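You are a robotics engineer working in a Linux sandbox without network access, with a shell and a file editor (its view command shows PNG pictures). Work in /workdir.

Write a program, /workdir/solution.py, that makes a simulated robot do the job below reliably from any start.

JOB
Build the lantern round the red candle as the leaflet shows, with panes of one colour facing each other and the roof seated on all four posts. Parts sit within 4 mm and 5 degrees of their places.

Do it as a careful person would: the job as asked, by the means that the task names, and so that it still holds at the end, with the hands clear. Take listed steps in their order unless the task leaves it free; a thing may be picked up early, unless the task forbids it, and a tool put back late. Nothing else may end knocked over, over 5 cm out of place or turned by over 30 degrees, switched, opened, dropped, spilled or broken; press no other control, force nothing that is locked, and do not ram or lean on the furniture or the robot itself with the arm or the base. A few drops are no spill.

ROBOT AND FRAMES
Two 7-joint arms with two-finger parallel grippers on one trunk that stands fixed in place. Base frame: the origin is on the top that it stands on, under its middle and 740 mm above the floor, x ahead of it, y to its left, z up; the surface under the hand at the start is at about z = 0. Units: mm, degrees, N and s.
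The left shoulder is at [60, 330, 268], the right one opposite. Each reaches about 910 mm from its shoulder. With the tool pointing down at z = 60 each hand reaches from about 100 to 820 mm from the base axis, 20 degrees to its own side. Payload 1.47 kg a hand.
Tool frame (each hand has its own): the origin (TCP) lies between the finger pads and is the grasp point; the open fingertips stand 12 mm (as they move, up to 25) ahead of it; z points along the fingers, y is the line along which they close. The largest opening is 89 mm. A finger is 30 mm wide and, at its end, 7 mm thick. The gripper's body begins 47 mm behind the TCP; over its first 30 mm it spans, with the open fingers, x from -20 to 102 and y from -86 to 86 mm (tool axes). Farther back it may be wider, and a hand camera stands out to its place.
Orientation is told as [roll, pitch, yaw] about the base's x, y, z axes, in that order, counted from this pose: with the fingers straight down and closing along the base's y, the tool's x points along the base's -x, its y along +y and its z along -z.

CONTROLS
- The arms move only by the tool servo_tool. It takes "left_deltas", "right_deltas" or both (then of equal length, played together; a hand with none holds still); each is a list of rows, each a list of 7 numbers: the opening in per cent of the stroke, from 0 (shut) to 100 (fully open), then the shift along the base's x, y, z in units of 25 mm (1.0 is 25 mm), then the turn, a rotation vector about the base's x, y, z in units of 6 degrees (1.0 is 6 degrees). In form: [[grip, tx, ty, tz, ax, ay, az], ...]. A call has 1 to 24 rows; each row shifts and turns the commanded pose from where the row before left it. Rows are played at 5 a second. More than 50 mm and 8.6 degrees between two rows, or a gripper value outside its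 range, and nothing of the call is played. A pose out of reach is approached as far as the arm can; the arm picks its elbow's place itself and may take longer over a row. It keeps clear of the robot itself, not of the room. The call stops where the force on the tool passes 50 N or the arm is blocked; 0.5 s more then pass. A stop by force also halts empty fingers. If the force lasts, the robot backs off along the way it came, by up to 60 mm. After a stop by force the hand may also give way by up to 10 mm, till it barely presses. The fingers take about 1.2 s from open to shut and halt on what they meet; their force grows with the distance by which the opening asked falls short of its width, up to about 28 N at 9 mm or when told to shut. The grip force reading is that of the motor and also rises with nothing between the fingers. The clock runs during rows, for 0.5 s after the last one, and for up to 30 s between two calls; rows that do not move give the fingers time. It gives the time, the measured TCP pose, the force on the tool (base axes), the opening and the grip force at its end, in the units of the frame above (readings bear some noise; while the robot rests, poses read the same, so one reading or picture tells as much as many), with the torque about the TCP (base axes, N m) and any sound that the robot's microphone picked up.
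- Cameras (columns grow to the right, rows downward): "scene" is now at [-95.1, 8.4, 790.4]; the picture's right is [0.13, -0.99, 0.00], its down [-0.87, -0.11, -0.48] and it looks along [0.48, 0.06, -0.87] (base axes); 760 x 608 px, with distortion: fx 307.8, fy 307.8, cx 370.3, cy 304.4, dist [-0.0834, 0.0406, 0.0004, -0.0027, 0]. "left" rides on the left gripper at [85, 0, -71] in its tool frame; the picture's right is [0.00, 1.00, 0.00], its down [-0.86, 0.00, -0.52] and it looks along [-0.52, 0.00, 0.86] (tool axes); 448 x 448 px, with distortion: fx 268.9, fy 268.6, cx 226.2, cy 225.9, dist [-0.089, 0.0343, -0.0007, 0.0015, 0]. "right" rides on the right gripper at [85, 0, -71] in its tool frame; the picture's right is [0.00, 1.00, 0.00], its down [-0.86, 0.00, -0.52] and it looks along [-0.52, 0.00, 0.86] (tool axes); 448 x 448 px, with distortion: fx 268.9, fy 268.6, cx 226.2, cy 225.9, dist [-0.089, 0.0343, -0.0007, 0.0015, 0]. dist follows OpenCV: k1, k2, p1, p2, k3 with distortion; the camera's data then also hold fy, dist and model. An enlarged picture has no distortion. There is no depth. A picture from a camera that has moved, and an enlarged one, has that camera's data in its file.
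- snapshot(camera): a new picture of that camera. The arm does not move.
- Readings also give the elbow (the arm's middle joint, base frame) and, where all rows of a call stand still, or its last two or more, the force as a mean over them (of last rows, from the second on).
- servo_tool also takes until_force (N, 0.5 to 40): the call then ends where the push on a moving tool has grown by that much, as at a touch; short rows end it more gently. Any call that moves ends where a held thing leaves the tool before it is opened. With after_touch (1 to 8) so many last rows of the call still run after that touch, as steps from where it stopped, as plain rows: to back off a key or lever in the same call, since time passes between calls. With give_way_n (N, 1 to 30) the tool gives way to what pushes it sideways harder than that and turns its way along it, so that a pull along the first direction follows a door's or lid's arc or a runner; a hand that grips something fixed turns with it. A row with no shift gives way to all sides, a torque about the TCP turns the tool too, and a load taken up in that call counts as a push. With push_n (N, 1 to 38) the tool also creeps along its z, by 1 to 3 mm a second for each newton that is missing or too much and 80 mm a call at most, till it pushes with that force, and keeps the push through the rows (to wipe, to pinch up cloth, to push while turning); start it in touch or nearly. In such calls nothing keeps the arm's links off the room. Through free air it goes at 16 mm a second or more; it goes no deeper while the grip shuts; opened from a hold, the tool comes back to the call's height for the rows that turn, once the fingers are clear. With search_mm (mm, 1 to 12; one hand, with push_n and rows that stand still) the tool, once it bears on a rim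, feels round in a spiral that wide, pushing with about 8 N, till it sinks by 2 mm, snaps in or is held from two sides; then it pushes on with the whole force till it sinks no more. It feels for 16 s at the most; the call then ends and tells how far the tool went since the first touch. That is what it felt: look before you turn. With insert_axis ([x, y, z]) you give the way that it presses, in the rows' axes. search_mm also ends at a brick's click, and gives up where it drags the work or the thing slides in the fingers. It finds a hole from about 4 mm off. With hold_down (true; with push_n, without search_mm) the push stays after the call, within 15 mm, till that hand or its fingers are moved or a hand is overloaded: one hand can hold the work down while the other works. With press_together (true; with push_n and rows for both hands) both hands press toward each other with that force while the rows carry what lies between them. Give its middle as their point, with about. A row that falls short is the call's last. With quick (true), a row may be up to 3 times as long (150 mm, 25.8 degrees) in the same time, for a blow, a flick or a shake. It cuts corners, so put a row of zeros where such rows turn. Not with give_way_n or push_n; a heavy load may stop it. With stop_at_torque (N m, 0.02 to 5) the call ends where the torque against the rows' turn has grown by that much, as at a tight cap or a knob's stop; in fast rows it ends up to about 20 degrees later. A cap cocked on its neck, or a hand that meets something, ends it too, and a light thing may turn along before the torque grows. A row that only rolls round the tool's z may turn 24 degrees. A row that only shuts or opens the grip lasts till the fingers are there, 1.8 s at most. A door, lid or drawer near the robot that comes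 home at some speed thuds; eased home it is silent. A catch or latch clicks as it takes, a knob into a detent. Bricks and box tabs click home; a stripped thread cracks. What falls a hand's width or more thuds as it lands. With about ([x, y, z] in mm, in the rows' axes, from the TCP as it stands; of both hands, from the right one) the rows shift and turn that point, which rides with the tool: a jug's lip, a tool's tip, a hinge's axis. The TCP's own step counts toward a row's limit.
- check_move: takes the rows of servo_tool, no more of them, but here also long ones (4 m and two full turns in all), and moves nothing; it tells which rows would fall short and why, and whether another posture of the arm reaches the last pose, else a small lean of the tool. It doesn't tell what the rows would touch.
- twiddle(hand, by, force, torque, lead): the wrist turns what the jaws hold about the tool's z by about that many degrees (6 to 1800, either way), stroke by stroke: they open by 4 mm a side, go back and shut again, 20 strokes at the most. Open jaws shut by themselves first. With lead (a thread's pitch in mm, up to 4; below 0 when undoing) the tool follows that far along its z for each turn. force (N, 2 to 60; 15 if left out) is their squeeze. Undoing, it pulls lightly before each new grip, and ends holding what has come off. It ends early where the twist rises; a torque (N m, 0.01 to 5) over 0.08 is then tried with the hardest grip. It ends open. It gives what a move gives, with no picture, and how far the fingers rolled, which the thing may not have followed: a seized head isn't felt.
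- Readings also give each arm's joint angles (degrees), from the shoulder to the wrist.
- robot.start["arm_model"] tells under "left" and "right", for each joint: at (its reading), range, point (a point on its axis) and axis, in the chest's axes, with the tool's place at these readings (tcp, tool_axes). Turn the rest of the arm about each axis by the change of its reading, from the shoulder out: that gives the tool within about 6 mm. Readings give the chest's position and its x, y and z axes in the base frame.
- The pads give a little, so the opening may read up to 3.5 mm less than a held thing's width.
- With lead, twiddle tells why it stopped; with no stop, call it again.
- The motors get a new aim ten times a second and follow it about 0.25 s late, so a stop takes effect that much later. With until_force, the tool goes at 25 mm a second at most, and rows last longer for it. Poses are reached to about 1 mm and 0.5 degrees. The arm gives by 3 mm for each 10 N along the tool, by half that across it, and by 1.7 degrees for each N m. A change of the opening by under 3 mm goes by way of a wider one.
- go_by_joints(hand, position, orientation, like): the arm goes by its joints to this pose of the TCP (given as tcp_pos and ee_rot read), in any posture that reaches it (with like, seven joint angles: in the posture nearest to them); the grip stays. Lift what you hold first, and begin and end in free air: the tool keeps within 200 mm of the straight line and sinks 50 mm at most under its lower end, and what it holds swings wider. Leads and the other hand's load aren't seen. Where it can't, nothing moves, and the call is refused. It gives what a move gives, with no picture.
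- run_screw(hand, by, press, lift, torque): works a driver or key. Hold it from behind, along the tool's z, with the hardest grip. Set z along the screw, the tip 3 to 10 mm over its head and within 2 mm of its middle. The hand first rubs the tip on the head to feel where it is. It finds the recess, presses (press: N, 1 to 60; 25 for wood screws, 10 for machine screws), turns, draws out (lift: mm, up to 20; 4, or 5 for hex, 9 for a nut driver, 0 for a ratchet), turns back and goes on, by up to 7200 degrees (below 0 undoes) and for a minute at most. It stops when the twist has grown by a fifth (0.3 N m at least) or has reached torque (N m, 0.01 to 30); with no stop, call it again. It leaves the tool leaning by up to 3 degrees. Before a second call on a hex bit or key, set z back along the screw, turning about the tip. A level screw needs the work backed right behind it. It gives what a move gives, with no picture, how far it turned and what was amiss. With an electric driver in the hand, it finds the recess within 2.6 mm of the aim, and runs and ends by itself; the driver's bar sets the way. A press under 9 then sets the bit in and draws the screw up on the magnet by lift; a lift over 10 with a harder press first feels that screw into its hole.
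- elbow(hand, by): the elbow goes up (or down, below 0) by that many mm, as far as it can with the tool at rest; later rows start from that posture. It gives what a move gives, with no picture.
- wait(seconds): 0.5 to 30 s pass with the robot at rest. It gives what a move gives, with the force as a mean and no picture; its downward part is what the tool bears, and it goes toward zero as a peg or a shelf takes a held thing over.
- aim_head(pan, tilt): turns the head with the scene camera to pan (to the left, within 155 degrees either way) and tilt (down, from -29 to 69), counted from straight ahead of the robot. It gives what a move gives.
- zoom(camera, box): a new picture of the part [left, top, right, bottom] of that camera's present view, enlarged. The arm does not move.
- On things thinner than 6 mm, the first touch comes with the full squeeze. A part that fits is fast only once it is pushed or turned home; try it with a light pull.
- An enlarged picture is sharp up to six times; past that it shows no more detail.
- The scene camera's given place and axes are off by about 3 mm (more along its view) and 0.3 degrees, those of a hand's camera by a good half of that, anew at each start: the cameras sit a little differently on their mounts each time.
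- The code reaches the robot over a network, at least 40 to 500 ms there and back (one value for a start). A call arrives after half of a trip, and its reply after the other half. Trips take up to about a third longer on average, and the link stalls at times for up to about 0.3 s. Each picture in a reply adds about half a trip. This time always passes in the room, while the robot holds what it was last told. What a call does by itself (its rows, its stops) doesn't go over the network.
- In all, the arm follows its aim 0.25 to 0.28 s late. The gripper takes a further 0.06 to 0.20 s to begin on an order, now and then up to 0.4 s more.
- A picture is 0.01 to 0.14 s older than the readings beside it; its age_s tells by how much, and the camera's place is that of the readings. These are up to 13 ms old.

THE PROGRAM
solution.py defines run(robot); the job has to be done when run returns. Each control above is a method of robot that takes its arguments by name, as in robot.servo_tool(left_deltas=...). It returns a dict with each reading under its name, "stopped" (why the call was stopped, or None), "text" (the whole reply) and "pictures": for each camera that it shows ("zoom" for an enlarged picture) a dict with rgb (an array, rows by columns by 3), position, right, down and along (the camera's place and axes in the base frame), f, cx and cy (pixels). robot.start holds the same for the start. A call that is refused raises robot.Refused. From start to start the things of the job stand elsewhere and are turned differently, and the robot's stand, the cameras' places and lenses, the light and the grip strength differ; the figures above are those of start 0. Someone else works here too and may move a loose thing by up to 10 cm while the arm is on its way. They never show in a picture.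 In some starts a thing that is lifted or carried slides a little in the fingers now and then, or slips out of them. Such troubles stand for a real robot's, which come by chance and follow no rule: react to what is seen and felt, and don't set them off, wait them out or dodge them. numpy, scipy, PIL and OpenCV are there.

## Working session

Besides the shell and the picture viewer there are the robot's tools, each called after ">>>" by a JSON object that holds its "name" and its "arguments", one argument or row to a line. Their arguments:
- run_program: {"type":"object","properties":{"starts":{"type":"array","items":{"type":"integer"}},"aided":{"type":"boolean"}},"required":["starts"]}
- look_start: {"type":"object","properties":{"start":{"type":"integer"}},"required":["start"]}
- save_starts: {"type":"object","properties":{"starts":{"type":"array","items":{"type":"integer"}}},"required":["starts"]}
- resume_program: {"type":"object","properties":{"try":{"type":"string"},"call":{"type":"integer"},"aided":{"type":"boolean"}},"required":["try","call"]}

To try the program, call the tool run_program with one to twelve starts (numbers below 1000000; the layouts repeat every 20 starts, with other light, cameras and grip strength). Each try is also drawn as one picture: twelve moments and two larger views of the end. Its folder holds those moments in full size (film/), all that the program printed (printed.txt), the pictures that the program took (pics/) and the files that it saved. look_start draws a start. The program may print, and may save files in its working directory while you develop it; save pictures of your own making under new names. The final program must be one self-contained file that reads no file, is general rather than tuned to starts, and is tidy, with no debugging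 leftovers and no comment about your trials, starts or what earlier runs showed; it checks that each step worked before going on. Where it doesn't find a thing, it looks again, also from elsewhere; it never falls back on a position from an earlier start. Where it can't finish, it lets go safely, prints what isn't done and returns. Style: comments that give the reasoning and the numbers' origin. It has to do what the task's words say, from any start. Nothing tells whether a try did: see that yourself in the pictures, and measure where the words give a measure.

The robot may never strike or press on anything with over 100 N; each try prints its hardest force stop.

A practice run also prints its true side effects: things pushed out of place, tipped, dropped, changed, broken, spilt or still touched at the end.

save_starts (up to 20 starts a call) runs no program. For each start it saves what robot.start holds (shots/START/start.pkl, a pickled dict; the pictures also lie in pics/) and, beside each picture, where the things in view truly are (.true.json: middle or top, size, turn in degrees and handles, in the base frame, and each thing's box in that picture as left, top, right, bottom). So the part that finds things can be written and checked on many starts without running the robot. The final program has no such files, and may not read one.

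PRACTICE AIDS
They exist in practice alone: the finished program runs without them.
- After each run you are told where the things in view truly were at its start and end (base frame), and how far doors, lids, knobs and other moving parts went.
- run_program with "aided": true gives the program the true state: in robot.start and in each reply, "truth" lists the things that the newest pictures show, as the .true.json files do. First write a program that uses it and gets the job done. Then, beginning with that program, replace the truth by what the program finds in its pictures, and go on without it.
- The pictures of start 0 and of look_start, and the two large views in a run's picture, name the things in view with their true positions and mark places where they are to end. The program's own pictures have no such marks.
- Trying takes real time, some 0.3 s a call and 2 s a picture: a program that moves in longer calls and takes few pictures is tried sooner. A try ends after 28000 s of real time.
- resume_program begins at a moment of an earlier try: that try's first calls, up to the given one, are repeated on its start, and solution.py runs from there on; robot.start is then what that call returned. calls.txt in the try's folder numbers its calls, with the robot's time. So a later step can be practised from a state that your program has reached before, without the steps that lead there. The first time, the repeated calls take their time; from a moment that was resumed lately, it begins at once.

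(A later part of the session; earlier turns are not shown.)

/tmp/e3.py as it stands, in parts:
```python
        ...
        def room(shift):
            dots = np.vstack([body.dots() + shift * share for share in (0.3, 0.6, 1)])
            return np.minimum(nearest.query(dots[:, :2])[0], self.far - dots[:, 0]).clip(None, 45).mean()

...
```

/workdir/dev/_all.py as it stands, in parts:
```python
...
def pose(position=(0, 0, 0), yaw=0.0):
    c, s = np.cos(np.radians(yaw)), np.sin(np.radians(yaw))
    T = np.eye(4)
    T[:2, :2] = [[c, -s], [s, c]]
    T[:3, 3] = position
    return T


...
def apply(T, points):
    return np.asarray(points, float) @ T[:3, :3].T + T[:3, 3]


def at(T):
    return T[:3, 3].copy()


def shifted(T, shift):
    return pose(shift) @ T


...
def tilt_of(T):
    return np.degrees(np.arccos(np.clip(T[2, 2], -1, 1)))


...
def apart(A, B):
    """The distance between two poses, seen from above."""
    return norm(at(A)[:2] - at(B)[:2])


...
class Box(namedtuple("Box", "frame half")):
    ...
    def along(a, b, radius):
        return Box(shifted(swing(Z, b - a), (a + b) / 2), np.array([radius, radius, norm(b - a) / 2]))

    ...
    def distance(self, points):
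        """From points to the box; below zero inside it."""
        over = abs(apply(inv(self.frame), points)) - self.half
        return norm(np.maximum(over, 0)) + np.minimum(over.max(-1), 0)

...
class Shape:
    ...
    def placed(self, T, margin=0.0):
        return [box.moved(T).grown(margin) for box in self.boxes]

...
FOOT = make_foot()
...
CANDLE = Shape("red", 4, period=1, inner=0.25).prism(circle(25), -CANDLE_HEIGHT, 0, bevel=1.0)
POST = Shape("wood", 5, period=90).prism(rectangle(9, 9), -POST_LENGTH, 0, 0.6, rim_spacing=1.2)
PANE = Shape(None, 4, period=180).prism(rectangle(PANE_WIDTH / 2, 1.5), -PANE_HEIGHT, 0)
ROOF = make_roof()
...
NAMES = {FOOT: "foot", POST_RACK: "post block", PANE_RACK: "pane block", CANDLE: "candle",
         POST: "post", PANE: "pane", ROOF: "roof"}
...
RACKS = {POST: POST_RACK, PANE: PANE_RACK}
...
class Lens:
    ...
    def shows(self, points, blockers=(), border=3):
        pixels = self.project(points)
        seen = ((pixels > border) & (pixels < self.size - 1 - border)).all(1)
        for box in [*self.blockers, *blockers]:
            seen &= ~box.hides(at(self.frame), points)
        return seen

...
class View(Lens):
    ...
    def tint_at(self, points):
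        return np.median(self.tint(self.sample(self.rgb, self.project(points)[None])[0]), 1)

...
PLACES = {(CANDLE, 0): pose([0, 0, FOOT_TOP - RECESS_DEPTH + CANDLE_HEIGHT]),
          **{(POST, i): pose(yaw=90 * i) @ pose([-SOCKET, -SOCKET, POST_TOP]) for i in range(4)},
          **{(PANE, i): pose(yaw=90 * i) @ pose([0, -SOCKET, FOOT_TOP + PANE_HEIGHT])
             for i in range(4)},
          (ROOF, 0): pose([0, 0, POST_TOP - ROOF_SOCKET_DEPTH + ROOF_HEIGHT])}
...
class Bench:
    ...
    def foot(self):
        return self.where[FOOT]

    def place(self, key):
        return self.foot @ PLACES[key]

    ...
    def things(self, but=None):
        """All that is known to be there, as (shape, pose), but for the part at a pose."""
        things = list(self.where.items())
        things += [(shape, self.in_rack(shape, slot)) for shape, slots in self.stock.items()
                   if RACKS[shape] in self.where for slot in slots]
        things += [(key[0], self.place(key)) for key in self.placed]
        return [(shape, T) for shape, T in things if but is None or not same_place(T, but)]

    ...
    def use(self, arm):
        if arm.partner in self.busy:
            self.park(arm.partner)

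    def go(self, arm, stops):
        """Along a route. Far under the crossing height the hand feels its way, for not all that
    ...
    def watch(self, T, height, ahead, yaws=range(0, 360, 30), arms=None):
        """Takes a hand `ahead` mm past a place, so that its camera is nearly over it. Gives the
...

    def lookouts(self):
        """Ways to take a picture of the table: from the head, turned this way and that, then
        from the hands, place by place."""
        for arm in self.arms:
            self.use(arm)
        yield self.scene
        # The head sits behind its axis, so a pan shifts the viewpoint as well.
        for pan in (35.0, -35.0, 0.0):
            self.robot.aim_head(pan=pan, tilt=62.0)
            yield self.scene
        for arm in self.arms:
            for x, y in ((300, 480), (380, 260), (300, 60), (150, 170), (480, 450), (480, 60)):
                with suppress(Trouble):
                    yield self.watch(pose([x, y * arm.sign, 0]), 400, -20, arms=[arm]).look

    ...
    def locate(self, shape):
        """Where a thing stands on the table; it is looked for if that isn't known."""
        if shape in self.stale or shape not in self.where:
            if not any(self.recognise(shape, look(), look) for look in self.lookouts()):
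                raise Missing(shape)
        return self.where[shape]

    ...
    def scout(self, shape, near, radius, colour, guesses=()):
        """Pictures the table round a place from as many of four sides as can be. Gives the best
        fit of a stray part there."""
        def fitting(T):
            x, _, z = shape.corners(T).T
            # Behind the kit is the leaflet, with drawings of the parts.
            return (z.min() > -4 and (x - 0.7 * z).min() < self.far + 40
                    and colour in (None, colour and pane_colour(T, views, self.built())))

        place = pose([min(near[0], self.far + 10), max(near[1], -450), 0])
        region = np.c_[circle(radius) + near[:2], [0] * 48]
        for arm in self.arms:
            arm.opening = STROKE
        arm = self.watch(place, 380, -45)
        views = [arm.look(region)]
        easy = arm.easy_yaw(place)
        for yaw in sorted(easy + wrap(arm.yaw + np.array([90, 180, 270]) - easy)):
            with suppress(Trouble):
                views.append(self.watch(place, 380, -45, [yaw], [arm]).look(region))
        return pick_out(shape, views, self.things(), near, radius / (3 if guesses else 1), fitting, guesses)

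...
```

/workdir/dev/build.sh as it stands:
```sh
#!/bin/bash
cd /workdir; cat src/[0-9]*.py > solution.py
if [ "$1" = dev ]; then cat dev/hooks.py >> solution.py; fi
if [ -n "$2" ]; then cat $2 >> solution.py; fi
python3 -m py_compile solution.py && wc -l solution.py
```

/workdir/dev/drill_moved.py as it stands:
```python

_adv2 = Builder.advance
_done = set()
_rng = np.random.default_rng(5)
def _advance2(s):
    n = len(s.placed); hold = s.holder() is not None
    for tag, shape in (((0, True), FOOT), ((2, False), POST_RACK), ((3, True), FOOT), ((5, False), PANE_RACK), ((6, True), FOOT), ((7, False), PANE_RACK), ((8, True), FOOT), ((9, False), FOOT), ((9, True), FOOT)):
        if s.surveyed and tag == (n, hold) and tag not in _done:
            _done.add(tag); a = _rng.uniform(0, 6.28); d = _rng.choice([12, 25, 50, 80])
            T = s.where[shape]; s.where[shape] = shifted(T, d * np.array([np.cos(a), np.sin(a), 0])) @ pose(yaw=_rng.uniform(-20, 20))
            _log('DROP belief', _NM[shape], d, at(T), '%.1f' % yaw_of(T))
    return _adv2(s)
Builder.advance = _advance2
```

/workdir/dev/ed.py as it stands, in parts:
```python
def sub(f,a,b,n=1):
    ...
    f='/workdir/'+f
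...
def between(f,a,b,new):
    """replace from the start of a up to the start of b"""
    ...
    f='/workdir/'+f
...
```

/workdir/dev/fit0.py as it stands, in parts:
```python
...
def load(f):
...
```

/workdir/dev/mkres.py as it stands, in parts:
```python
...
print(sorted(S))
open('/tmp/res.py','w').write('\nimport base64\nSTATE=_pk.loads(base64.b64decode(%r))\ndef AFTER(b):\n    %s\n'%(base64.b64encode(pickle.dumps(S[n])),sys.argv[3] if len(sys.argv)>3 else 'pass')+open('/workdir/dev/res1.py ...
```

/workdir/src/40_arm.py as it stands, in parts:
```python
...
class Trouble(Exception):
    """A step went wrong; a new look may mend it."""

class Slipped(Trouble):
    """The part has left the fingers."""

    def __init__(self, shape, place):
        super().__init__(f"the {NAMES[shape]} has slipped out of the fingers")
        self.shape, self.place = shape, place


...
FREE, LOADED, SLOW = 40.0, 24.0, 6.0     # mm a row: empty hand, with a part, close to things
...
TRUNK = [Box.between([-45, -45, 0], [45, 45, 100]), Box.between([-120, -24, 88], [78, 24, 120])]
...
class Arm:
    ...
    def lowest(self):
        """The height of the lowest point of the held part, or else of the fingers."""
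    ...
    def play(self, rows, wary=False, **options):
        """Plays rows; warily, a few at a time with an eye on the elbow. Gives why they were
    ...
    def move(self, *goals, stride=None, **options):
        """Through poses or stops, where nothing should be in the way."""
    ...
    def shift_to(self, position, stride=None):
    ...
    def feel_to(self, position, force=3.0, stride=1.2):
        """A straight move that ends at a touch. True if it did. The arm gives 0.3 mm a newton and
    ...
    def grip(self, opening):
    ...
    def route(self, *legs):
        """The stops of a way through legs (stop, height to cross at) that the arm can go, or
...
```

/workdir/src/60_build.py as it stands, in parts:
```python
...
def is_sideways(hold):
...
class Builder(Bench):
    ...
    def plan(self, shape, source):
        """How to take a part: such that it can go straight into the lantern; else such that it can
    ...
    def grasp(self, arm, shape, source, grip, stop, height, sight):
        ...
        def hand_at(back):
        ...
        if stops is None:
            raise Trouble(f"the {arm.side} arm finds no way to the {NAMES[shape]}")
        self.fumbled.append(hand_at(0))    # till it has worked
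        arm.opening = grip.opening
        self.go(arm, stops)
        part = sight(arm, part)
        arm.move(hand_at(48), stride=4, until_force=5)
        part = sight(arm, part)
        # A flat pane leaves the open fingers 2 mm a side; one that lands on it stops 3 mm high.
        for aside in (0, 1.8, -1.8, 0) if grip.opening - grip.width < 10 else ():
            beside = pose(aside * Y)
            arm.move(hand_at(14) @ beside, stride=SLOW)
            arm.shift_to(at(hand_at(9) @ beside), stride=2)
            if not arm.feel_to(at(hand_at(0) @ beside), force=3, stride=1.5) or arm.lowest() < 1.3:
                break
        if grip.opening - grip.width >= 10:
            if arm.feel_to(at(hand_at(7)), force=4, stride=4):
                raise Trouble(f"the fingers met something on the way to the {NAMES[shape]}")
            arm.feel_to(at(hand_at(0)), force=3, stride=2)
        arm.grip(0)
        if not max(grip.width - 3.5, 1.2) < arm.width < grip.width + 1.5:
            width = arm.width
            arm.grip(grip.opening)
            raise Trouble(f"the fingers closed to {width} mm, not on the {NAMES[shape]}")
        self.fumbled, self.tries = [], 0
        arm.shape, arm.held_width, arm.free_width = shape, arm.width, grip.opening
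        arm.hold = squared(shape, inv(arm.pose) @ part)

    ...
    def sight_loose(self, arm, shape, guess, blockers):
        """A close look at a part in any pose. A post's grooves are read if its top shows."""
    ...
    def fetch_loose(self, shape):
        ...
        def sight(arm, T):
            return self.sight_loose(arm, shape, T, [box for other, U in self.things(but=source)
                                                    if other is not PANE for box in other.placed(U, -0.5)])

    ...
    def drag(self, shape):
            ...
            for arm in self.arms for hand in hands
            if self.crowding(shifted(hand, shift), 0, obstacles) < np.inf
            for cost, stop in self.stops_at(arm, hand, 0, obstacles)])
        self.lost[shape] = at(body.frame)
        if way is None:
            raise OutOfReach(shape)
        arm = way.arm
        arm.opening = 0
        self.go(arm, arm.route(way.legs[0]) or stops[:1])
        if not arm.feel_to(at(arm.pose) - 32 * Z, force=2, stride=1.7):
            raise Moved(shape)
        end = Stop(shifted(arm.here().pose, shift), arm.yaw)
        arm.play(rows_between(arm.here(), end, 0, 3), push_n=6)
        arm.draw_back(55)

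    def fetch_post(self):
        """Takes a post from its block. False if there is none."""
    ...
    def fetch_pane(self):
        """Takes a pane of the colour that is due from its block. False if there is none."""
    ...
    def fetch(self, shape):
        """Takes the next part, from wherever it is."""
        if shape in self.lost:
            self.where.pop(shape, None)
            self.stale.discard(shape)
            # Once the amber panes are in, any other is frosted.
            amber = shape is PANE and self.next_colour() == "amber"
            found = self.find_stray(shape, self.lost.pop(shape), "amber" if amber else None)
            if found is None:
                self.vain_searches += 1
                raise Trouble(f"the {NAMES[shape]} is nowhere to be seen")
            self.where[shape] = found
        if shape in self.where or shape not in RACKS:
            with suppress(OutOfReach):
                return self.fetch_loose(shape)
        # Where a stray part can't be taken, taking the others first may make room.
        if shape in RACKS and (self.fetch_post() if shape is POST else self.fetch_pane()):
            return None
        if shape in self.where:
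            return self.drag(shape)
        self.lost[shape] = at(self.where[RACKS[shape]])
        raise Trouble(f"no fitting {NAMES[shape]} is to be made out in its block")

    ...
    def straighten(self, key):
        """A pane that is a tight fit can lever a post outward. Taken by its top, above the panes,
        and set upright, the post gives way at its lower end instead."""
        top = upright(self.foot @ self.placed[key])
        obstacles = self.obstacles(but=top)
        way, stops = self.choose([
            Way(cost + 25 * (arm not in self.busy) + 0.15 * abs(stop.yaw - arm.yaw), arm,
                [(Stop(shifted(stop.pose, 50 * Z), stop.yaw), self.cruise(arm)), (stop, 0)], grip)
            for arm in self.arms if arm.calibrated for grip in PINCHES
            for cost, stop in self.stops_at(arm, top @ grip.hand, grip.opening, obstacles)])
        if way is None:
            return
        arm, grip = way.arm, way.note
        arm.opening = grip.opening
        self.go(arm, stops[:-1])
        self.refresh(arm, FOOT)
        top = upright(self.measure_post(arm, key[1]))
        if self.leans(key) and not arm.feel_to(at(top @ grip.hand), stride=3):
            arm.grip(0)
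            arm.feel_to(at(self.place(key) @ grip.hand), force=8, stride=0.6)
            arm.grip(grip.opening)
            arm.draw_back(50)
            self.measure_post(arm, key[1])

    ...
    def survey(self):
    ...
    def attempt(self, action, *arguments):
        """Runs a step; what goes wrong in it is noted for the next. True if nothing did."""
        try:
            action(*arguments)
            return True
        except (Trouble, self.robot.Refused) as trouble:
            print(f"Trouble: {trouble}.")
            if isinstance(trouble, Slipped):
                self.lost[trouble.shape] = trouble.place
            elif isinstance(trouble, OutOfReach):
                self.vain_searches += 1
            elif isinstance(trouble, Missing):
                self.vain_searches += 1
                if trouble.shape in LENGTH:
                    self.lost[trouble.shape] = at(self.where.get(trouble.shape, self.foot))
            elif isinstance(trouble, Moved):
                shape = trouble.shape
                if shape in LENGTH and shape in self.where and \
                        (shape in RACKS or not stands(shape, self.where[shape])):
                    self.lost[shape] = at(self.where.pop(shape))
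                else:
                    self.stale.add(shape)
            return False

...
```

```bash
cd /workdir
cat src/30_vision.py; grep "genexpr> foot" runs/028_start{22,23,35}/log.txt | tail -0; for s in 22 23 35 36; do tac runs/028_start$s/log.txt | grep -m4 "genexpr> foot" | cut -c1-60 | tr '\n' ' '; echo; done
```

```text
# ----------------------------------------------------------------------------------------------
# Seeing: colour finds a part roughly, its edges give the pose.
# ----------------------------------------------------------------------------------------------

class Lens:
    """A camera's geometry. `mount` corrects its stated pose; `blockers` are boxes known to stand
    in its way."""

    def __init__(self, picture, mount=np.eye(4), blockers=()):
        self.stated = pose(picture["position"])
        axes = np.array([picture["right"], picture["down"], picture["along"]], float).T
        self.stated[:3, :3] = Rotation.from_matrix(axes).as_matrix()
        self.frame = self.stated @ mount
        self.focal = np.array([picture["f"], picture.get("fy", picture["f"])], float)
        self.centre = np.array([picture["cx"], picture["cy"]], float)
        self.dist = np.array(picture.get("dist", np.zeros(5)), float)
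        self.size = np.array(np.shape(picture["rgb"])[1::-1])
        self.blockers = [box for box in blockers if box.distance(at(self.frame)) > 0]

    def project(self, points):
        q = apply(inv(self.frame), points)
        flat = np.clip(q[..., :2] / np.maximum(q[..., 2:], 1.0), -3, 3)
        if self.dist.any():
            (x, y), (k1, k2, p1, p2, k3) = np.moveaxis(flat, -1, 0), self.dist
            r2 = x * x + y * y
            radial = 1 + r2 * (k1 + r2 * (k2 + r2 * k3))
            flat = np.stack([x * radial + 2 * p1 * x * y + p2 * (r2 + 2 * x * x),
                             y * radial + 2 * p2 * x * y + p1 * (r2 + 2 * y * y)], -1)
        return flat * self.focal + self.centre

    def point_at(self, pixel, z):
        """Where the line of sight through a pixel reaches the height z; None if it doesn't."""
        flat = ((np.asarray(pixel, float) - self.centre) / self.focal).reshape(1, 1, 2)
        ray = self.frame[:3, :3] @ [*cv2.undistortPoints(flat, np.eye(3), self.dist).ravel(), 1]
        if ray[2] > -0.2 or z > self.frame[2, 3]:
            return None
        return at(self.frame) + ray * (z - self.frame[2, 3]) / ray[2]

    def shows(self, points, blockers=(), border=3):
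        pixels = self.project(points)
        seen = ((pixels > border) & (pixels < self.size - 1 - border)).all(1)
        for box in [*self.blockers, *blockers]:
            seen &= ~box.hides(at(self.frame), points)
        return seen

    def box_round(self, points):
        """A zoom box that holds the points, with the picture's proportions. Beyond six times a
        zoom shows no more."""
        pixels = self.project(points).clip(0, self.size)
        share = np.clip(((np.ptp(pixels, axis=0) + 8) / self.size).max(), 1 / 6, 1)
        size = self.size * share
        corner = ((pixels.min(0) + pixels.max(0) - size) / 2).clip(0, self.size - size)
        return [int(n) for n in (*corner, *(corner + size))]


class View(Lens):
    """A picture. `white` is the table's colour in its camera."""

    def __init__(self, picture, mount=np.eye(4), blockers=(), white=None):
        super().__init__(picture, mount, blockers)
        self.rgb = cv2.GaussianBlur(np.asarray(picture["rgb"], np.float32), (0, 0), 0.7)
        self.white = self.table_colour() if white is None else white
        self.masks = {}

    def sample(self, image, pixels):
        pixels = pixels.astype(np.float32)
        return cv2.remap(image, pixels[..., 0], pixels[..., 1], cv2.INTER_LINEAR,
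                         borderMode=cv2.BORDER_REPLICATE)

    def table_colour(self):
        """The light grey table is most of what lies in front of the robot."""
        grid = np.mgrid[0:600:12, -500:500:12, 0:1].reshape(3, -1).T
        grid = grid[self.shows(grid)]
        colours = self.sample(self.rgb, self.project(grid)[None])[0] if len(grid) > 200 \
            else self.rgb[::4, ::4].reshape(-1, 3)
        grey = colours[np.ptp(colours, axis=1) < 0.25 * colours.max(1)]
        return np.median(grey[grey.sum(1) >= np.median(grey.sum(1))], 0)

    def tint(self, rgb):
        """Hue, saturation and brightness against the table. They come from the logarithms of
        red to green and green to blue, which shade and exposure leave alone."""
        r, g, b = np.moveaxis((rgb + 2) / self.white, -1, 0)
        warm, yellow = np.log(r / g), np.log(g / b)
        return np.degrees(np.arctan2(yellow, warm)), np.hypot(warm, yellow), (r + g + b) / 3

    def tint_at(self, points):
        return np.median(self.tint(self.sample(self.rgb, self.project(points)[None])[0]), 1)

    def mask(self, paint):
        """Where a paint shows. Measured hue and saturation: candle 0 and 0.6 to 1, roof 39 and
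        0.7, wood 55 and 0.4, amber pane 44 and 0.3; the foot is 0.4 times as bright as the table."""
        if not self.masks:
            hue, strength, light = self.tint(self.rgb)
            self.masks = {
                "red": (abs(hue) < 18) & (strength > 0.4),
                "copper": (abs(hue - 37) < 11) & (strength > 0.5),
                "wood": (abs(hue - 59) < 13) & (strength > 0.22),
                "amber": (abs(hue - 47) < 17) & (strength > 0.15) & (strength < 0.5),
                "dark": (light < 0.6) & ((strength < 0.15) | (abs(wrap(hue + 125)) < 60)),
            }
        return self.masks[paint].astype(np.float32)


def outline(view, solids, origin, size):
    """Convex solids drawn into a window of the picture."""
    image = np.zeros(size[::-1], np.uint8)
    for corners in solids:
        pixels = np.round((view.project(corners) - origin) * 8).astype(np.int32)
        cv2.fillConvexPoly(image, cv2.convexHull(pixels), 1, shift=3)
    return image


def overlap(view, mask, shape, T, slack):
    """Slides the part's outline over a mask by up to `slack` mm. Gives the best score (the share
    of paint inside less that in a band around it, 1 at best) and the pose there."""
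    middle = shape.corners(T).mean(0)
    scale = view.focal[0] / max(apply(inv(view.frame), middle)[2], 50)
    band, play = max(2, round(9 * scale)), round(slack * scale)
    pixels = view.project(shape.corners(T))
    origin = np.floor(pixels.min(0)).astype(int) - band - 1
    size = np.ceil(pixels.max(0)).astype(int) + band + 2 - origin
    if size.max() > view.size.max():
        return 0.0, T
    inside = outline(view, [apply(T, s) for s in shape.solids], origin, size)
    load = outline(view, [box.moved(T).corners() for box in shape.load], origin, size)
    ring = cv2.dilate(inside, np.ones((2 * band + 1,) * 2, np.uint8)) * (1 - inside) * (1 - load)
    inside = inside * (1 - 0.7 * load)
    template = np.float32(inside / max(inside.sum(), 1) - ring / max(ring.sum(), 1))
    window = cv2.warpAffine(mask, np.float32(np.c_[np.eye(2), play - origin]),
                            tuple(int(n) for n in size + 2 * play))
    _, score, _, best = cv2.minMaxLoc(cv2.matchTemplate(window, template, cv2.TM_CCORR))
    moved = view.point_at(view.project(middle) + best - play, middle[2])
    return (0.0, T) if moved is None else (score, shifted(T, moved - middle))


def seeds(view, mask, z, extent):
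    """Places to start from: the middle of each patch of paint, and a grid over those that are
    so large that the part may have run together with something else."""
    _, labels, stats, centres = cv2.connectedComponentsWithStats(
        cv2.morphologyEx(mask.astype(np.uint8), cv2.MORPH_CLOSE, np.ones((3, 3), np.uint8)))
    grid = np.mgrid[-200:750:60, -700:701:60, 0:1].reshape(3, -1).T + Z * z
    grid = grid[view.shows(grid)]
    under = labels[tuple(view.project(grid).round().astype(int).T[::-1])]
    for label in range(1, len(stats)):
        area, seed = stats[label, cv2.CC_STAT_AREA], view.point_at(centres[label], z)
        far = norm(seed - at(view.frame)) if seed is not None else 1000
        share = area * (far / view.focal[0]) ** 2 / extent[:2].prod()
        if share > 2.5:
            yield from grid[under == label][::1 + (under == label).sum() // 60]
        if 0.1 < share < 12 and seed is not None and -250 < seed[0] < 800 and abs(seed[1]) < 750:
            yield seed


def spot(view, shape, rest, paint=None, least=0.35):
    """Rough poses where the paint has the outline of the part, the likeliest first. `rest` is
    its pose when it lies at the origin with no turn."""
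    mask = view.mask(paint or shape.paint)
    corners = shape.corners(rest)
    middle, extent = corners.mean(0), np.ptp(corners, axis=0)
    period = shape.period if tilt_of(rest) < 1 else 180
    found = []
    for seed in seeds(view, mask, middle[2], extent):
        score, T = max((overlap(view, mask, shape, pose(seed, yaw) @ shifted(rest, -middle), 70)
                        for yaw in np.arange(0, period, 10)), key=lambda r: r[0])
        if score < 0.6 * least:
            continue
        for change in (6, 3, 1.5):
            pivot = pose(shape.corners(T).mean(0))
            score, T = max((overlap(view, mask, shape, pivot @ pose(yaw=a) @ inv(pivot) @ T, 12)
                            for a in (0, -change, change)), key=lambda r: r[0])
        if score > least:
            found.append((score, T))
    found.sort(key=lambda r: -r[0])
    return [T for i, (_, T) in enumerate(found) if all(apart(T, U) > 15 for _, U in found[:i])]


class Edges:
    """The edges that a part at a pose should show in a view, and the picture across each."""

    STEP = 0.5           # pixels between samples across an edge
    FAINT = 0.02         # contrast per pixel that counts half; the grain is a fifth of it

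    def __init__(self, shape, T, view, blockers, spread):
        point, tangent, a, b = np.split(shape.samples[:, :12], 4, axis=1)
        bevel, smooth = shape.samples[:, 12:13], shape.samples[:, 13] > 0
        sight = unit(apply(inv(T), at(view.frame)) - point)
        faces = np.c_[(sight * a).sum(1), (sight * b).sum(1)]
        rim = faces.min(1) <= 0
        out = unit(np.cross(tangent, sight))
        out *= np.where((out * (a + b)).sum(1) < 0, -1, 1)[:, None]
        # A rounded edge shows its outline a little inside the sharp one.
        point = point + bevel * (np.where(rim[:, None], out, unit(a + b)) - a - b)
        keep = (faces.max(1) > 0) & (rim | ~smooth) & view.shows(apply(T, point), blockers)
        if len(shape.boxes) > 1:
            for box in shape.placed(T, -4.5):
                keep &= ~box.hides(at(view.frame), apply(T, point))
        self.count = keep.sum()
        if not self.count:
            return
        point, tangent, out, rim, smooth = (n[keep] for n in (point, tangent, out, rim, smooth))
        # How surely each should show: less so between two faces of one colour, on a curved
        # face's shiny flank, in the shade along the table, and behind what stands on the part.
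        place = apply(T, point)
        self.due = np.where(rim & ~smooth & (place[:, 2] > 5), 1.0, shape.inner)
        for box in shape.load:
            self.due[box.moved(T).hides(at(view.frame), place)] = 0.1
        self.pixel = view.project(apply(T, point))
        along = unit(view.project(apply(T, point + 0.1 * tangent)) - self.pixel)
        outward = view.project(apply(T, point + out)) - self.pixel
        self.normal = np.c_[-along[:, 1], along[:, 0]]
        self.normal *= np.where((outward * self.normal).sum(1) < 0, -1, 1)[:, None]
        self.scale = norm(outward)
        # How far each edge moves across itself for a step in each of the six pose numbers.
        self.slope = np.stack([((view.project(apply(T @ step(d), point)) - self.pixel)
                                * self.normal).sum(1) * 20 for d in np.eye(6) / 20], 1)
        reach = int(np.clip(2.5 * norm(self.slope * spread).max() + 5, 0, 110))
        self.offsets = np.arange(-reach, reach + 0.1, self.STEP)
        line = self.pixel[:, None] + self.normal[:, None] * self.offsets[None, :, None]
        colour = np.mean([view.sample(view.rgb, line + along[:, None] * d) for d in (-1, 0, 1)], 0)
        change = norm(ndimage.gaussian_filter1d(colour, 1.2, axis=1, order=1)) / self.STEP / 1.73
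        before, after = np.roll(change, 1, 1), np.roll(change, -1, 1)
        self.where = self.offsets + self.STEP * np.clip(
            (after - before) / (2 * (2 * change - before - after) + 1e-9), -0.5, 0.5)
        contrast = change / (colour.mean(2) + 20)
        self.weight = contrast ** 2 / (contrast ** 2 + self.FAINT ** 2)
        self.weight *= (change > before) & (change >= after)
        # The weak echo that sharpening leaves beside a strong edge is no edge.
        self.weight *= change > 0.3 * ndimage.maximum_filter1d(change, 17, axis=1)
        self.weight *= ((line > 0) & (line < view.size - 1)).all(2)
        self.plain = self.weight.copy()
        if shape.paint:
            painted = view.sample(view.mask(shape.paint), line)
            inner = np.maximum(np.roll(painted, 4, 1), np.roll(painted, 7, 1))
            outer = np.roll(painted, -6, 1)
            # Shade or a pane in front may dull the paint, so it is no more than a preference.
            self.weight *= (0.4 + 0.6 * inner) * np.where(rim[:, None], 1 - 0.3 * outer,
                                                          0.5 + 0.25 * outer)

    def scores(self, steps, width):
        """How well the edges agree with the picture for many small changes of the pose."""
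        cells = 2 * round(width / self.STEP / 2) + 1
        field = ndimage.maximum_filter1d(self.weight, cells, axis=1, mode="constant")
        field = ndimage.uniform_filter1d(field, cells, axis=1, mode="constant")
        index = np.round((steps @ self.slope.T - self.offsets[0]) / self.STEP).astype(int)
        return field[np.arange(self.count), index.clip(0, len(self.offsets) - 1)].sum(1)

    def nearest(self, width):
        """For each point: how far off its edge in the picture is, how much it counts, and how
        clear it is whatever its colour."""
        best = (self.weight * np.exp(-0.5 * (self.offsets / width) ** 2)).argmax(1)
        rows = np.arange(self.count)
        return self.where[rows, best], self.weight[rows, best], self.plain[rows, best]


# support: the share of the expected edge points that were found; cov: of the six pose numbers.
Fit = namedtuple("Fit", "pose support count cov")


def fit(shape, guess, views, spread, blockers=()):
    """The pose near `guess` at which the part's edges lie on those in the pictures. `spread` says
    how far each of the six pose numbers (in the part's own axes) may be off; 0 holds it fixed."""
    spread = np.maximum(np.array(spread, float), 1e-4)

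    def measure(T, reach):
        return [e for e in (Edges(shape, T, v, blockers, reach) for v in views) if e.count]

    # Parallel edges make many false matches, so the whole range is sampled first, and then ever
    # closer round the best samples.
    edges = measure(guess, spread)
    if not edges:
        return Fit(guess, 0.0, 0, np.diag(spread ** 2))
    random = np.random.default_rng(0)
    best = np.zeros((1, 6))
    for share in (1, 0.4, 0.2, 0.1, 0.05):
        steps = best[random.integers(len(best), size=2000)]
        steps = np.r_[best, steps + random.normal(size=steps.shape) * spread * share]
        score = sum(e.scores(steps, max(1.5, 0.3 * share * np.median(norm(e.slope * spread))))
                    for e in edges) - ((steps / spread) ** 2).sum(1) / 4
        best = steps[np.argsort(-score)[:30]]
    T = guess @ step(best[0])
    for width in (3, 2, 1.2, 1.2):
        edges = measure(T, 0 * spread)
        if not edges:
            return Fit(guess, 0.0, 0, np.diag(spread ** 2))
        off, clear, plain = np.concatenate([e.nearest(width) for e in edges], 1)
        slope = np.vstack([e.slope for e in edges])
        slack = 0.7 + 0.12 * np.concatenate([e.scale for e in edges])
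        change, drift = np.zeros(6), unstep(inv(guess) @ T)
        for _ in range(5):
            rest = (off - slope @ change) / slack
            # Neighbouring points share their errors, so each counts for less than it might.
            weight = 2 * clear / slack ** 2 / (1 + (rest * 1.8 / width) ** 2) ** 2
            cov = inv(slope.T @ (slope * weight[:, None]) + np.diag(spread ** -2))
            change = cov @ (slope.T @ (weight * off) - drift / spread ** 2)
        T = T @ step(change)
    due = np.concatenate([e.due for e in edges])
    return Fit(T, np.average((abs(rest) < 1) & (plain > 0.25), weights=due), len(rest), cov)


def groove_turn(post, views, blockers=()):
    """The post's pose, turned so that its grooves face +x and +y; None if the notches in its top
    aren't plain to see."""
    marks = np.zeros(4)
    for side in range(4):
        found = [Edges(GROOVE, post @ pose(yaw=90 * side), v, blockers, np.zeros(6)) for v in views]
        clear = [clear * (abs(off) < 1 + 0.4 * e.scale)
                 for e in found if e.count for off, clear, _ in [e.nearest(1 + 0.4 * e.scale.mean())]]
        marks[side] = np.concatenate(clear).mean() if clear else 0
    pairs = marks + np.roll(marks, -1)
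    second, first = np.argsort(pairs)[-2:]
    return post @ pose(yaw=90 * first) if pairs[first] - pairs[second] > 0.2 else None


def calibrate(sightings, foot):
    """The correction to a hand camera's stated pose that lets all its sightings (view, fit) of
    the foot agree on one foot flat on the table. Gives it, the foot and the worst misfit."""
    # Readings of the hand's place are good to 0.15 mm; the mount is off by 2 mm and 0.2 degrees.
    jitter = np.diag(np.square([0.15, 0.15, 0.2, 0.04, 0.04, 0.04]))
    mount_spread = np.array([2, 2, 2, 0.25, 0.25, 0.25])
    whiten = [inv(np.linalg.cholesky(found.cov + jitter)) for _, found in sightings]

    def misfits(p):
        place = pose([p[0], p[1], 0], p[2])
        return np.array([w @ unstep(inv(view.stated @ step(p[3:]) @ inv(view.frame) @ found.pose)
                                    @ place) for (view, found), w in zip(sightings, whiten)])

    p = least_squares(lambda p: np.r_[misfits(p).ravel(), p[3:] / mount_spread],
                      np.r_[at(foot)[:2], yaw_of(foot), np.zeros(6)], loss="soft_l1", f_scale=2).x
    return step(p[3:]), pose([p[0], p[1], 0], p[2]), abs(misfits(p)).max()


[466   637]   fit <genexpr> foot s1.00 n100 d [ 0.21  0.71 - [466   637]   fit <genexpr> foot s1.00 n100 d [ 0.22  0.18 - [461   629]   fit <genexpr> foot s0.00 n0 d [ 0. -0.  0.  0. [461   629]   fit <genexpr> foot s0.00 n0 d [ 0. -0.  0.  0. 
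[485   716]   fit <genexpr> foot s0.69 n160 d [-0.29 -0.07 - [485   716]   fit <genexpr> foot s0.69 n160 d [-0.29 -0.07 - [480   708]   fit <genexpr> foot s0.61 n160 d [ 0.33  0.14 - [480   708]   fit <genexpr> foot s0.61 n160 d [ 0.33  0.12 - 
[561   796]   fit <genexpr> foot s0.90 n72 d [ 0.16 -0.12  0 [561   796]   fit <genexpr> foot s0.90 n72 d [ 0.14 -0.12  0 [556   788]   fit <genexpr> foot s0.86 n84 d [ 0.51  0.25  0 [556   788]   fit <genexpr> foot s0.86 n84 d [ 0.49  0.26 -0 
[681   869]   fit <genexpr> foot s0.00 n0 d [ 0.  0.  0.  0. [681   869]   fit <genexpr> foot s0.00 n0 d [ 0.  0.  0.  0. [676   861]   fit <genexpr> foot s0.00 n0 d [ 0.  0.  0.  0. [676   861]   fit <genexpr> foot s0.00 n0 d [ 0.  0.  0.  0. 
```

```bash
cd /workdir; cat src/35_stray.py; sed -n 1,12p src/10_geometry.py; awk 'length>100{c++} END{print c" lines over 100"}' src/*.py; awk 'length>104{print FILENAME": "FNR": "length}' src/*.py
```

```text
# ----------------------------------------------------------------------------------------------
# A part that has fallen may lie in any pose. A wire frame of it is tried in a great many against
# the edges that nothing else accounts for.
# ----------------------------------------------------------------------------------------------

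def wire(rim, *heights):
    """The corners of a prism, and its edges as pairs of them."""
    n, corners = len(rim), np.array([[*p, z] for z in heights for p in rim], float)
    edges = [(i, i + 1 if (i + 1) % n else i + 1 - n) for i in range(len(corners))]
    return corners, edges + [(i - n, i) for i in range(n, len(corners))]


WIRES = {CANDLE: wire(circle(26)[::6], -CANDLE_HEIGHT, 0),
         POST: wire(rectangle(9, 9), -POST_LENGTH, 0),
         PANE: wire(rectangle(PANE_WIDTH / 2, 0)[1:3], -PANE_HEIGHT, 0),
         ROOF: wire(rectangle(66, 66), -ROOF_HEIGHT, -52)}


class Clues:
    """The edges in a view, sorted by direction and by whether known things account for them."""

    BINS = 8

    def __init__(self, view, shape, things):
        self.view, (self.corners, edges) = view, WIRES[shape]
        self.edges = sorted({tuple(sorted(edge)) for edge in edges})
        self.scale = view.focal[0] / view.frame[2, 3]          # pixels a millimetre, at the table
        self.paint = view.mask(shape.paint) if shape.paint else None
        self.field = None
        # In the logarithm of the colour, an edge is as strong in shade as in light.
        slopes = np.array([cv2.Sobel(np.log(view.rgb + 20), cv2.CV_32F, *d) for d in ((1, 0), (0, 1))])
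        strongest = np.hypot(*slopes).argmax(2)[None, ..., None]
        across, down = np.take_along_axis(slopes, strongest, 3)[..., 0]
        rows, columns = np.nonzero(cv2.Canny(np.int16(1000 * across), np.int16(1000 * down), 50, 110))
        pixels, bins = np.c_[columns, rows], self.bin(np.stack([-down, across], -1)[rows, columns])
        known, ahead = (view.project(np.vstack([apply(T, s.samples[:, :3] + d * s.samples[:, 3:6])
                                                for s, T in things])) for d in (0, 1))
        fresh = self.distances(known, self.bin(ahead - known))[bins, rows, columns] > 3.5
        self.fresh, self.any = self.distances(pixels[fresh], bins[fresh]), self.distances(pixels, bins)

    def bin(self, direction):
        angle = np.arctan2(direction[:, 1], direction[:, 0])
        return np.round(angle * self.BINS / np.pi).astype(int) % self.BINS

    def cell(self, pixels):
        return tuple(np.int32(pixels + 0.5).clip(0, self.view.size - 1).T[::-1])

    def distances(self, pixels, bins):
        """For each direction, how far (mm) each pixel is from one of these that has about that."""
        marks = np.ones((self.BINS, *self.view.size[::-1]), np.uint8)
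        for spill in (-1, 0, 1):
            marks[((bins + spill) % self.BINS, *self.cell(pixels))] = 0
        return np.array([cv2.distanceTransform(m, cv2.DIST_L2, 3) for m in marks]) / self.scale

    def focus(self, width):
        """Sets how near (mm) an edge has to be. Where edges are dense, one counts for less."""
        field = np.maximum(1 / (1 + (self.fresh / width) ** 2), 0.4 / (1 + (self.any / width) ** 2))
        self.field = field - 0.7 * np.array([cv2.blur(f, (61, 61)) for f in field])
        self.field[:, [0, -1]] = self.field[:, :, [0, -1]] = 0

    def scores(self, corners):
        """How well each of many wire frames lies on edges, and on its paint."""
        pixels = np.float32(self.view.project(corners)).transpose(1, 0, 2).copy()
        found = []
        for i, j in self.edges:
            side, count = pixels[j] - pixels[i], int(norm(self.corners[j] - self.corners[i]) / 25) + 1
            bins = self.bin(side)
            found += [self.field[(bins, *self.cell(pixels[i] + side * (k + 0.5) / count))]
                      for k in range(count)]
        bare = 0 if self.paint is None else np.mean(
            [1 - self.paint[self.cell(p)] for p in 0.7 * pixels + 0.3 * pixels.mean(0)], 0)
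        return np.mean(found, 0) - 0.3 * bare


def ground(things, middle):
    """A function that tells the height of the table and the blocks, holes and all, under points."""
    grid = np.mgrid[-350:351:2, -350:351:2, 0:1].reshape(3, -1).T + middle * [1, 1, 0]
    heights = np.zeros(len(grid))
    for shape, T in things:
        if shape in RACKS.values():
            heights[shape.placed(T)[0].distance(grid + 15 * Z) < -3] = RACK_TOP
            for box in shape.load:
                heights[box.moved(T).distance(grid + 60 * Z) < 1] = RACK_FLOOR
    heights = heights.reshape(351, 351)
    return lambda points: heights[tuple(np.moveaxis(
        np.int32((points[..., :2] - middle[:2]) / 2 + 175.5).clip(0, 350), -1, 0))]


def likely_poses(shape, views, things, middle, radius):
    """(score, pose) for where the part may lie within a radius of `middle`, the best first."""
    random = np.random.default_rng(abs(int(views[0].rgb.sum())))
    clues, floor = [Clues(view, shape, things) for view in views], ground(things, middle)
    centre = WIRES[shape][0].mean(0)
    frame = WIRES[shape][0] - centre
    body = np.vstack([frame * [1, 1, share] for share in (1, 0.6, 0.2)])

    def sunk(turns, places):
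        points = body @ turns.as_matrix().transpose(0, 2, 1) + places[:, None]
        return (floor(points) - points[..., 2]).max(1)

    def score(turns, places):
        corners = frame @ turns.as_matrix().transpose(0, 2, 1) + places[:, None]
        return np.mean([c.scores(corners) for c in clues], 0) \
            - 0.01 * np.maximum(sunk(turns, places) - 1, 0)

    def mixed(*values):
        return np.choose(random.integers(len(values), size=20000), values)

    def batch():
        # It stands, lies or leans, mostly on a whole edge, and on the ground as a rule.
        yaw, lean, roll, lift = random.uniform(0, 1, (4, 20000)) * [[360], [90], [360], [POST_TOP]]
        turns = Rotation.from_euler("ZXZ", np.c_[yaw, mixed(0, 90, lean, lean),
                                                 mixed(0, 0, 90, roll)], degrees=True)
        places = middle + random.normal(0, radius / 2.2, (20000, 3))
        places[:, 2] += sunk(turns, places) + mixed(0, 0, 0, FOOT_TOP, lift)
        return np.c_[turns.as_quat(), places, score(turns, places)]

    # The best go on by random steps, as long as these better them. A row is turn, place, score.
    rows = None
    for width, keep, rounds in ((7, 3000, 30), (4.5, 800, 70), (3, 200, 150), (1.8, 60, 200)):
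        for c in clues:
            c.focus(width)
        if rows is None:
            rows = np.vstack([batch() for _ in range(80 // len(frame))])
        rows = rows[np.argsort(-rows[:, 7])[:keep]]
        rows[:, 7] = -np.inf
        for k in range(rounds):
            change = random.normal(size=(keep, 6)) * (random.random((keep, 6)) < 0.5)
            change *= width * random.choice([0.3, 0.6, 1.2], (keep, 1)) * (k > 0)
            turns = Rotation.from_rotvec(change[:, 3:], degrees=True) * Rotation.from_quat(rows[:, :4])
            places = rows[:, 4:7] + change[:, :3]
            tried = np.c_[turns.as_quat(), places, score(turns, places)]
            rows = np.where(tried[:, 7:] > rows[:, 7:], tried, rows)
    rows = rows[np.argsort(-rows[:, 7])]
    return [(row[7], step(np.r_[row[4:7], Rotation.from_quat(row[:4]).as_rotvec(degrees=True)])
             @ pose(-centre))
            for k, row in enumerate(rows) if norm(rows[:k, 4:7] - row[4:7]).min(initial=9) > 4]


def pane_colour(T, views, blockers):
    """An amber pane tints all that is behind it; a frosted one leaves some of it grey."""
    face = apply(T, np.mgrid[-32:33:16, 0:1, -105:-14:15].reshape(3, -1).T)
    tints = [view.tint_at(point[None])[1] for view in views for point in face[view.shows(face, blockers)]
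             if abs(unit(at(view.frame) - point) @ T[:3, 1]) > 0.15]
    return "amber" if tints and np.percentile(tints, 35) > 0.16 else "frosted"


def pick_out(shape, views, things, middle, radius, fitting, guesses=()):
    """The best fit of a part that is none of the known things and whose pose is `fitting`."""
    blockers = [box for other, T in things if other is not PANE for box in other.placed(T, -0.5)]
    spread = (2, 2, 2, 2, 2, {POST: 8, CANDLE: 0}.get(shape, 2))
    tries = likely_poses(shape, views, things, middle, radius)[:8]
    tries += [(tries[0][0], T) for T in guesses]
    if shape is ROOF:                      # its plate looks the same from below
        tries += [(score, T @ pose(-117 * Z) @ turn(X, 180)) for score, T in tries[:3]]
    fits = [(score, fit(shape, T, views, spread, blockers)) for score, T in tries]
    fits = [(score + found.support, found) for score, found in fits
            if found.count > 40 * len(views) and fitting(found.pose)
            and all(norm(middle_of(shape, found.pose) - middle_of(shape, T)) > 10
                    for other, T in things if other is shape)]
    return max(fits, key=lambda r: r[0], default=(0, Fit(None, 0.0, 0, None)))[1]

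import itertools
from collections import namedtuple
from contextlib import suppress

import cv2
import numpy as np
from scipy import ndimage
from scipy.optimize import least_squares
from scipy.spatial import KDTree
from scipy.spatial.transform import Rotation

# ----------------------------------------------------------------------------------------------
28 lines over 100
src/35_stray.py: 144: 105
src/50_bench.py: 374: 108
src/60_build.py: 247: 107
```

```bash
cd /workdir; cat > /tmp/e2.py <<'E'
import sys; sys.path.insert(0,'/workdir/dev')
from ed import *
sub(G,'import itertools\n','''"""Builds the lantern as the leaflet shows: the candle into the foot, four posts with their grooves
toward each other, two amber panes opposite each other, two frosted ones, and the roof.

The head's camera finds the kit. Each hand's camera is then calibrated on the foot, for the fits
have under a millimetre of play. A part is measured again just before it is gripped and once more
in the fingers, is felt into its place with a few newtons, and is checked after the release. Any
step may raise Trouble; the hands then back off, look again and go on from what they find, which
includes picking up a part that has slipped out of the fingers.
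"""

import itertools
''')
sub(A,'''class Slipped(Trouble):
    """The part has left the fingers."""''','''class Slipped(Exception):
    """The part has left the fingers. Unlike a Trouble, this may never be passed over."""''')
sub(B,"except (Trouble, self.robot.Refused) as trouble:","except (Trouble, Slipped, self.robot.Refused) as trouble:")
between(B,'''        # A flat pane leaves the open fingers 2 mm a side''','''        arm.grip(0)
        if not max(grip.width''','''        if grip.opening - grip.width < 10:
            # A flat pane leaves the open fingers 2 mm a side; one that lands on it stops 3 mm high.
            for aside in (0, 1.8, -1.8, 0):
                beside = pose(aside * Y)
                arm.move(hand_at(14) @ beside, stride=SLOW)
                arm.shift_to(at(hand_at(9) @ beside), stride=2)
                if not arm.feel_to(at(hand_at(0) @ beside), stride=1.5) or arm.lowest() < 1.3:
                    break
        elif arm.feel_to(at(hand_at(7)), force=4, stride=4):
            raise Trouble(f"the fingers met something on the way to the {NAMES[shape]}")
        else:
            arm.feel_to(at(hand_at(0)), stride=2)
''')
sub(B,"self.go(arm, arm.route(way.legs[0]) or stops[:1])","self.go(arm, stops[:-1])")
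sub(B,'''        if shape in RACKS and (self.fetch_post() if shape is POST else self.fetch_pane()):
            return None
''','''        for _ in range(2):
            if self.fetch_post() if shape is POST else self.fetch_pane():
                return None
            # A block that was pushed along its length still shows most edges where they were.
            self.stale.add(RACKS[shape])
''')
sub(B,'''        # Where a stray part can't be taken, taking the others first may make room.
        for _ in range(2):''','''        # Where a stray part can't be taken, taking the others first may make room.
        for _ in range(2 * (shape in RACKS)):''')
sub(N,'''    def lookouts(self):
        """Ways to take a picture of the table: from the head, turned this way and that, then
        from the hands, place by place."""
''','''    def lookouts(self, shape):
        """Ways to take a picture of the table: from the head, turned this way and that, then
        from the hands, place by place. A foot with parts on it shows best from right above."""
        if shape is FOOT and self.placed:
            with suppress(Trouble):
                yield self.watch(self.foot, 420, -60, arms=[a for a in self.arms if not a.shape]).look
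''')
sub(N,"for look in self.lookouts()):","for look in self.lookouts(shape)):")
sub(N,'''        return pick_out(shape, views, self.things(), near, radius / (3 if guesses else 1), fitting, guesses)''','''        reach = radius / 3 if guesses else radius
        return pick_out(shape, views, self.things(), near, reach, fitting, guesses)''')
sub(B,'''            return self.sight_loose(arm, shape, T, [box for other, U in self.things(but=source)
                                                    if other is not PANE for box in other.placed(U, -0.5)])''','''            return self.sight_loose(arm, shape, T, opaque(self.things(but=source)))''')
sub(S,'''    blockers = [box for other, T in things if other is not PANE for box in other.placed(T, -0.5)]
''','''    blockers = opaque(things)
''')
sub(S,'''def pick_out(''','''def opaque(things):
    return [box for shape, T in things if shape is not PANE for box in shape.placed(T, -0.5)]


def pick_out(''')
sub(S,'''    tints = [view.tint_at(point[None])[1] for view in views for point in face[view.shows(face, blockers)]
             if''','''    tints = [view.tint_at(point[None])[1]
             for view in views for point in face[view.shows(face, blockers)]
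             if''')
E
python3 /tmp/e2.py && dev/build.sh dev && grep -n "suppress(" src/*.py
```

```text
2405 solution.py
src/40_arm.py:190:            with suppress(self.robot.Refused):
src/50_bench.py:232:            with suppress(Trouble):
src/50_bench.py:243:                with suppress(Trouble):
src/50_bench.py:375:            with suppress(Trouble):
src/50_bench.py:383:        with suppress(Trouble):
src/50_bench.py:398:            with suppress(Trouble):
src/60_build.py:342:            with suppress(OutOfReach):
```

```bash
cd /workdir; python3 - <<'E'
import json,glob
for s in range(20):
    seen={}
    for f in glob.glob(f'shots/{s}/pics/*.true.json')+glob.glob(f'shots/{s}/*.true.json'):
        d=json.load(open(f)); d=d if isinstance(d,list) else d.get('things',d)
        for t in d:
            n=t.get('name') or t.get('what')
            if n in('pillar candle','lantern roof','lantern foot'): seen[n]=[round(x) for x in t['middle'][:2]]
    print(s,seen)
E
```

```text
Traceback (most recent call last):
  File "<stdin>", line 8, in <module>
KeyError: 'middle'
```

```bash
cd /workdir; f=$(ls shots/0/pics/*scene*.true.json | head -1); head -c 500 $f
```

```text
{"time_s": 0.0, "things": [{"name": "lantern foot", "centre": [403.0, 62.0, 12.0], "size": [132.0, 132.0, 24.0], "yaw": 44.0, "tilt": 0, "foot_top_z": [0.0, 24.0], "box": [345, 256, 406, 311]}, {"name": "pillar candle", "centre": [526.0, 364.0, 40.0], "size": [50.0, 50.0, 79.0], "yaw": -100.0, "tilt": 0, "foot_top_z": [0.0, 79.0], "box": [276, 224, 297, 250]}, {"name": "grooved post", "centre": [361.0, 383.0, 83.0], "size": [18.0, 18.0, 150.0], "yaw": 60.0, "tilt": 0, "foot_top_z": [8.0, 158.0],
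```

```bash
cd /workdir; python3 - <<'E'
import json,glob
for s in range(20):
    seen={}
    for f in glob.glob(f'shots/{s}/pics/*.true.json'):
        for t in json.load(open(f))['things']:
            n=t['name']
            if n in('pillar candle','lantern roof','lantern foot'): seen[n.split()[1]]=[round(x) for x in t['centre'][:2]]
    print(s,seen)
E
grep -l "isn't where" runs/*/log.txt 2>/dev/null | wc -l
```

```text
0 {'foot': [403, 62], 'candle': [526, 364], 'roof': [182, -219]}
1 {'foot': [238, -70], 'candle': [258, 91], 'roof': [213, -287]}
2 {'foot': [429, 8], 'candle': [250, -118], 'roof': [256, 90]}
3 {'foot': [413, 142], 'candle': [266, 159], 'roof': [194, 5]}
4 {'foot': [403, -181], 'candle': [142, -218]}
5 {'foot': [348, 14], 'candle': [257, 243], 'roof': [163, -101]}
6 {'foot': [357, 42], 'candle': [191, 126], 'roof': [211, -219]}
7 {'foot': [220, 72], 'candle': [205, 274], 'roof': [147, -194]}
8 {'foot': [427, 41], 'candle': [375, -97], 'roof': [172, -175]}
9 {'foot': [339, 34], 'candle': [100, 93], 'roof': [179, -187]}
10 {'foot': [287, 91], 'candle': [427, 141], 'roof': [296, -135]}
11 {'foot': [342, 32], 'candle': [210, 29], 'roof': [196, -191]}
12 {'foot': [410, -47], 'candle': [194, 17], 'roof': [222, -151]}
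13 {'foot': [302, -29], 'candle': [100, 126], 'roof': [210, -238]}
14 {'foot': [163, 2], 'candle': [401, 13], 'roof': [242, -211]}
15 {'foot': [179, 23], 'candle': [421, 13], 'roof': [228, -324]}
16 {'foot': [315, 70], 'candle': [98, 210], 'roof': [251, -230]}
17 {'foot': [81, 148], 'candle': [238, -108], 'roof': [279, -397]}
18 {'foot': [293, 38], 'candle': [433, -2], 'roof': [210, -228]}
19 {'foot': [224, 42], 'candle': [-65, 79], 'roof': [24, -168]}
30
```

```bash
cd /workdir; cat > dev/drill_reach.py <<'E'

def run(robot):
    class Cnt:
        n = 0
        def __getattr__(s, k):
            if k == 'check_move': Cnt.n += 1
            return getattr(robot, k)
    b = Builder(Cnt())
    b.calibrate = lambda arm: setattr(arm, 'calibrated', True)
    b.survey()
    for a in b.arms: b.use(a)
    out = []
    for shape, rad in ((CANDLE, 25), (ROOF, 66)):
        T0 = b.where.pop(shape); res = []
        if shape is ROOF:
            b.stock = {POST: [], PANE: []}; b.placed = {k: v for k, v in PLACES.items() if k[0] is not ROOF}
        boxes = [box for s, T in b.things() for box in s.placed(T)] + TRUNK + [Box.along(a.shoulder, a.shoulder + 200 * Z, 63) for a in b.arms]
        for d, a in [(0, 0)] + [(d, a) for d, o in ((55, 22), (100, 0)) for a in range(o, 360, 45)]:
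            T = shifted(T0, apply(pose(yaw=a), d * X))
            dots = np.vstack([x.dots() for x in shape.placed(T)])
            if d and (min(x.distance(dots).min() for x in boxes) < 10 or dots[:, 0].min() < -110 or dots[:, 0].max() > b.far + 20): continue
            b.where[shape] = T; n = Cnt.n
            try:
                w = b.plan(shape, T)
                stage = 'L' if apart(w.legs[-1][0].pose, b.foot) < 40 else 'side' if is_sideways(w.note[1].hand) else 'table'
                if w.cost > 330 or stage != 'L' or Cnt.n - n > 30: res.append('(%.0f,%.0f)%s%s t%.0f c%.0f n%d' % (*at(T)[:2], w.arm.side[0], stage, tilt_of(w.legs[1][0].pose), w.cost, Cnt.n - n))
                else: res.append('.')
            except OutOfReach: res.append('(%.0f,%.0f)FAIL' % tuple(at(T)[:2]))
            b.where.pop(shape)
        print(NAMES[shape], ' '.join(res))
E
dev/build.sh clean dev/drill_reach.py
```

```text
2296 solution.py
```

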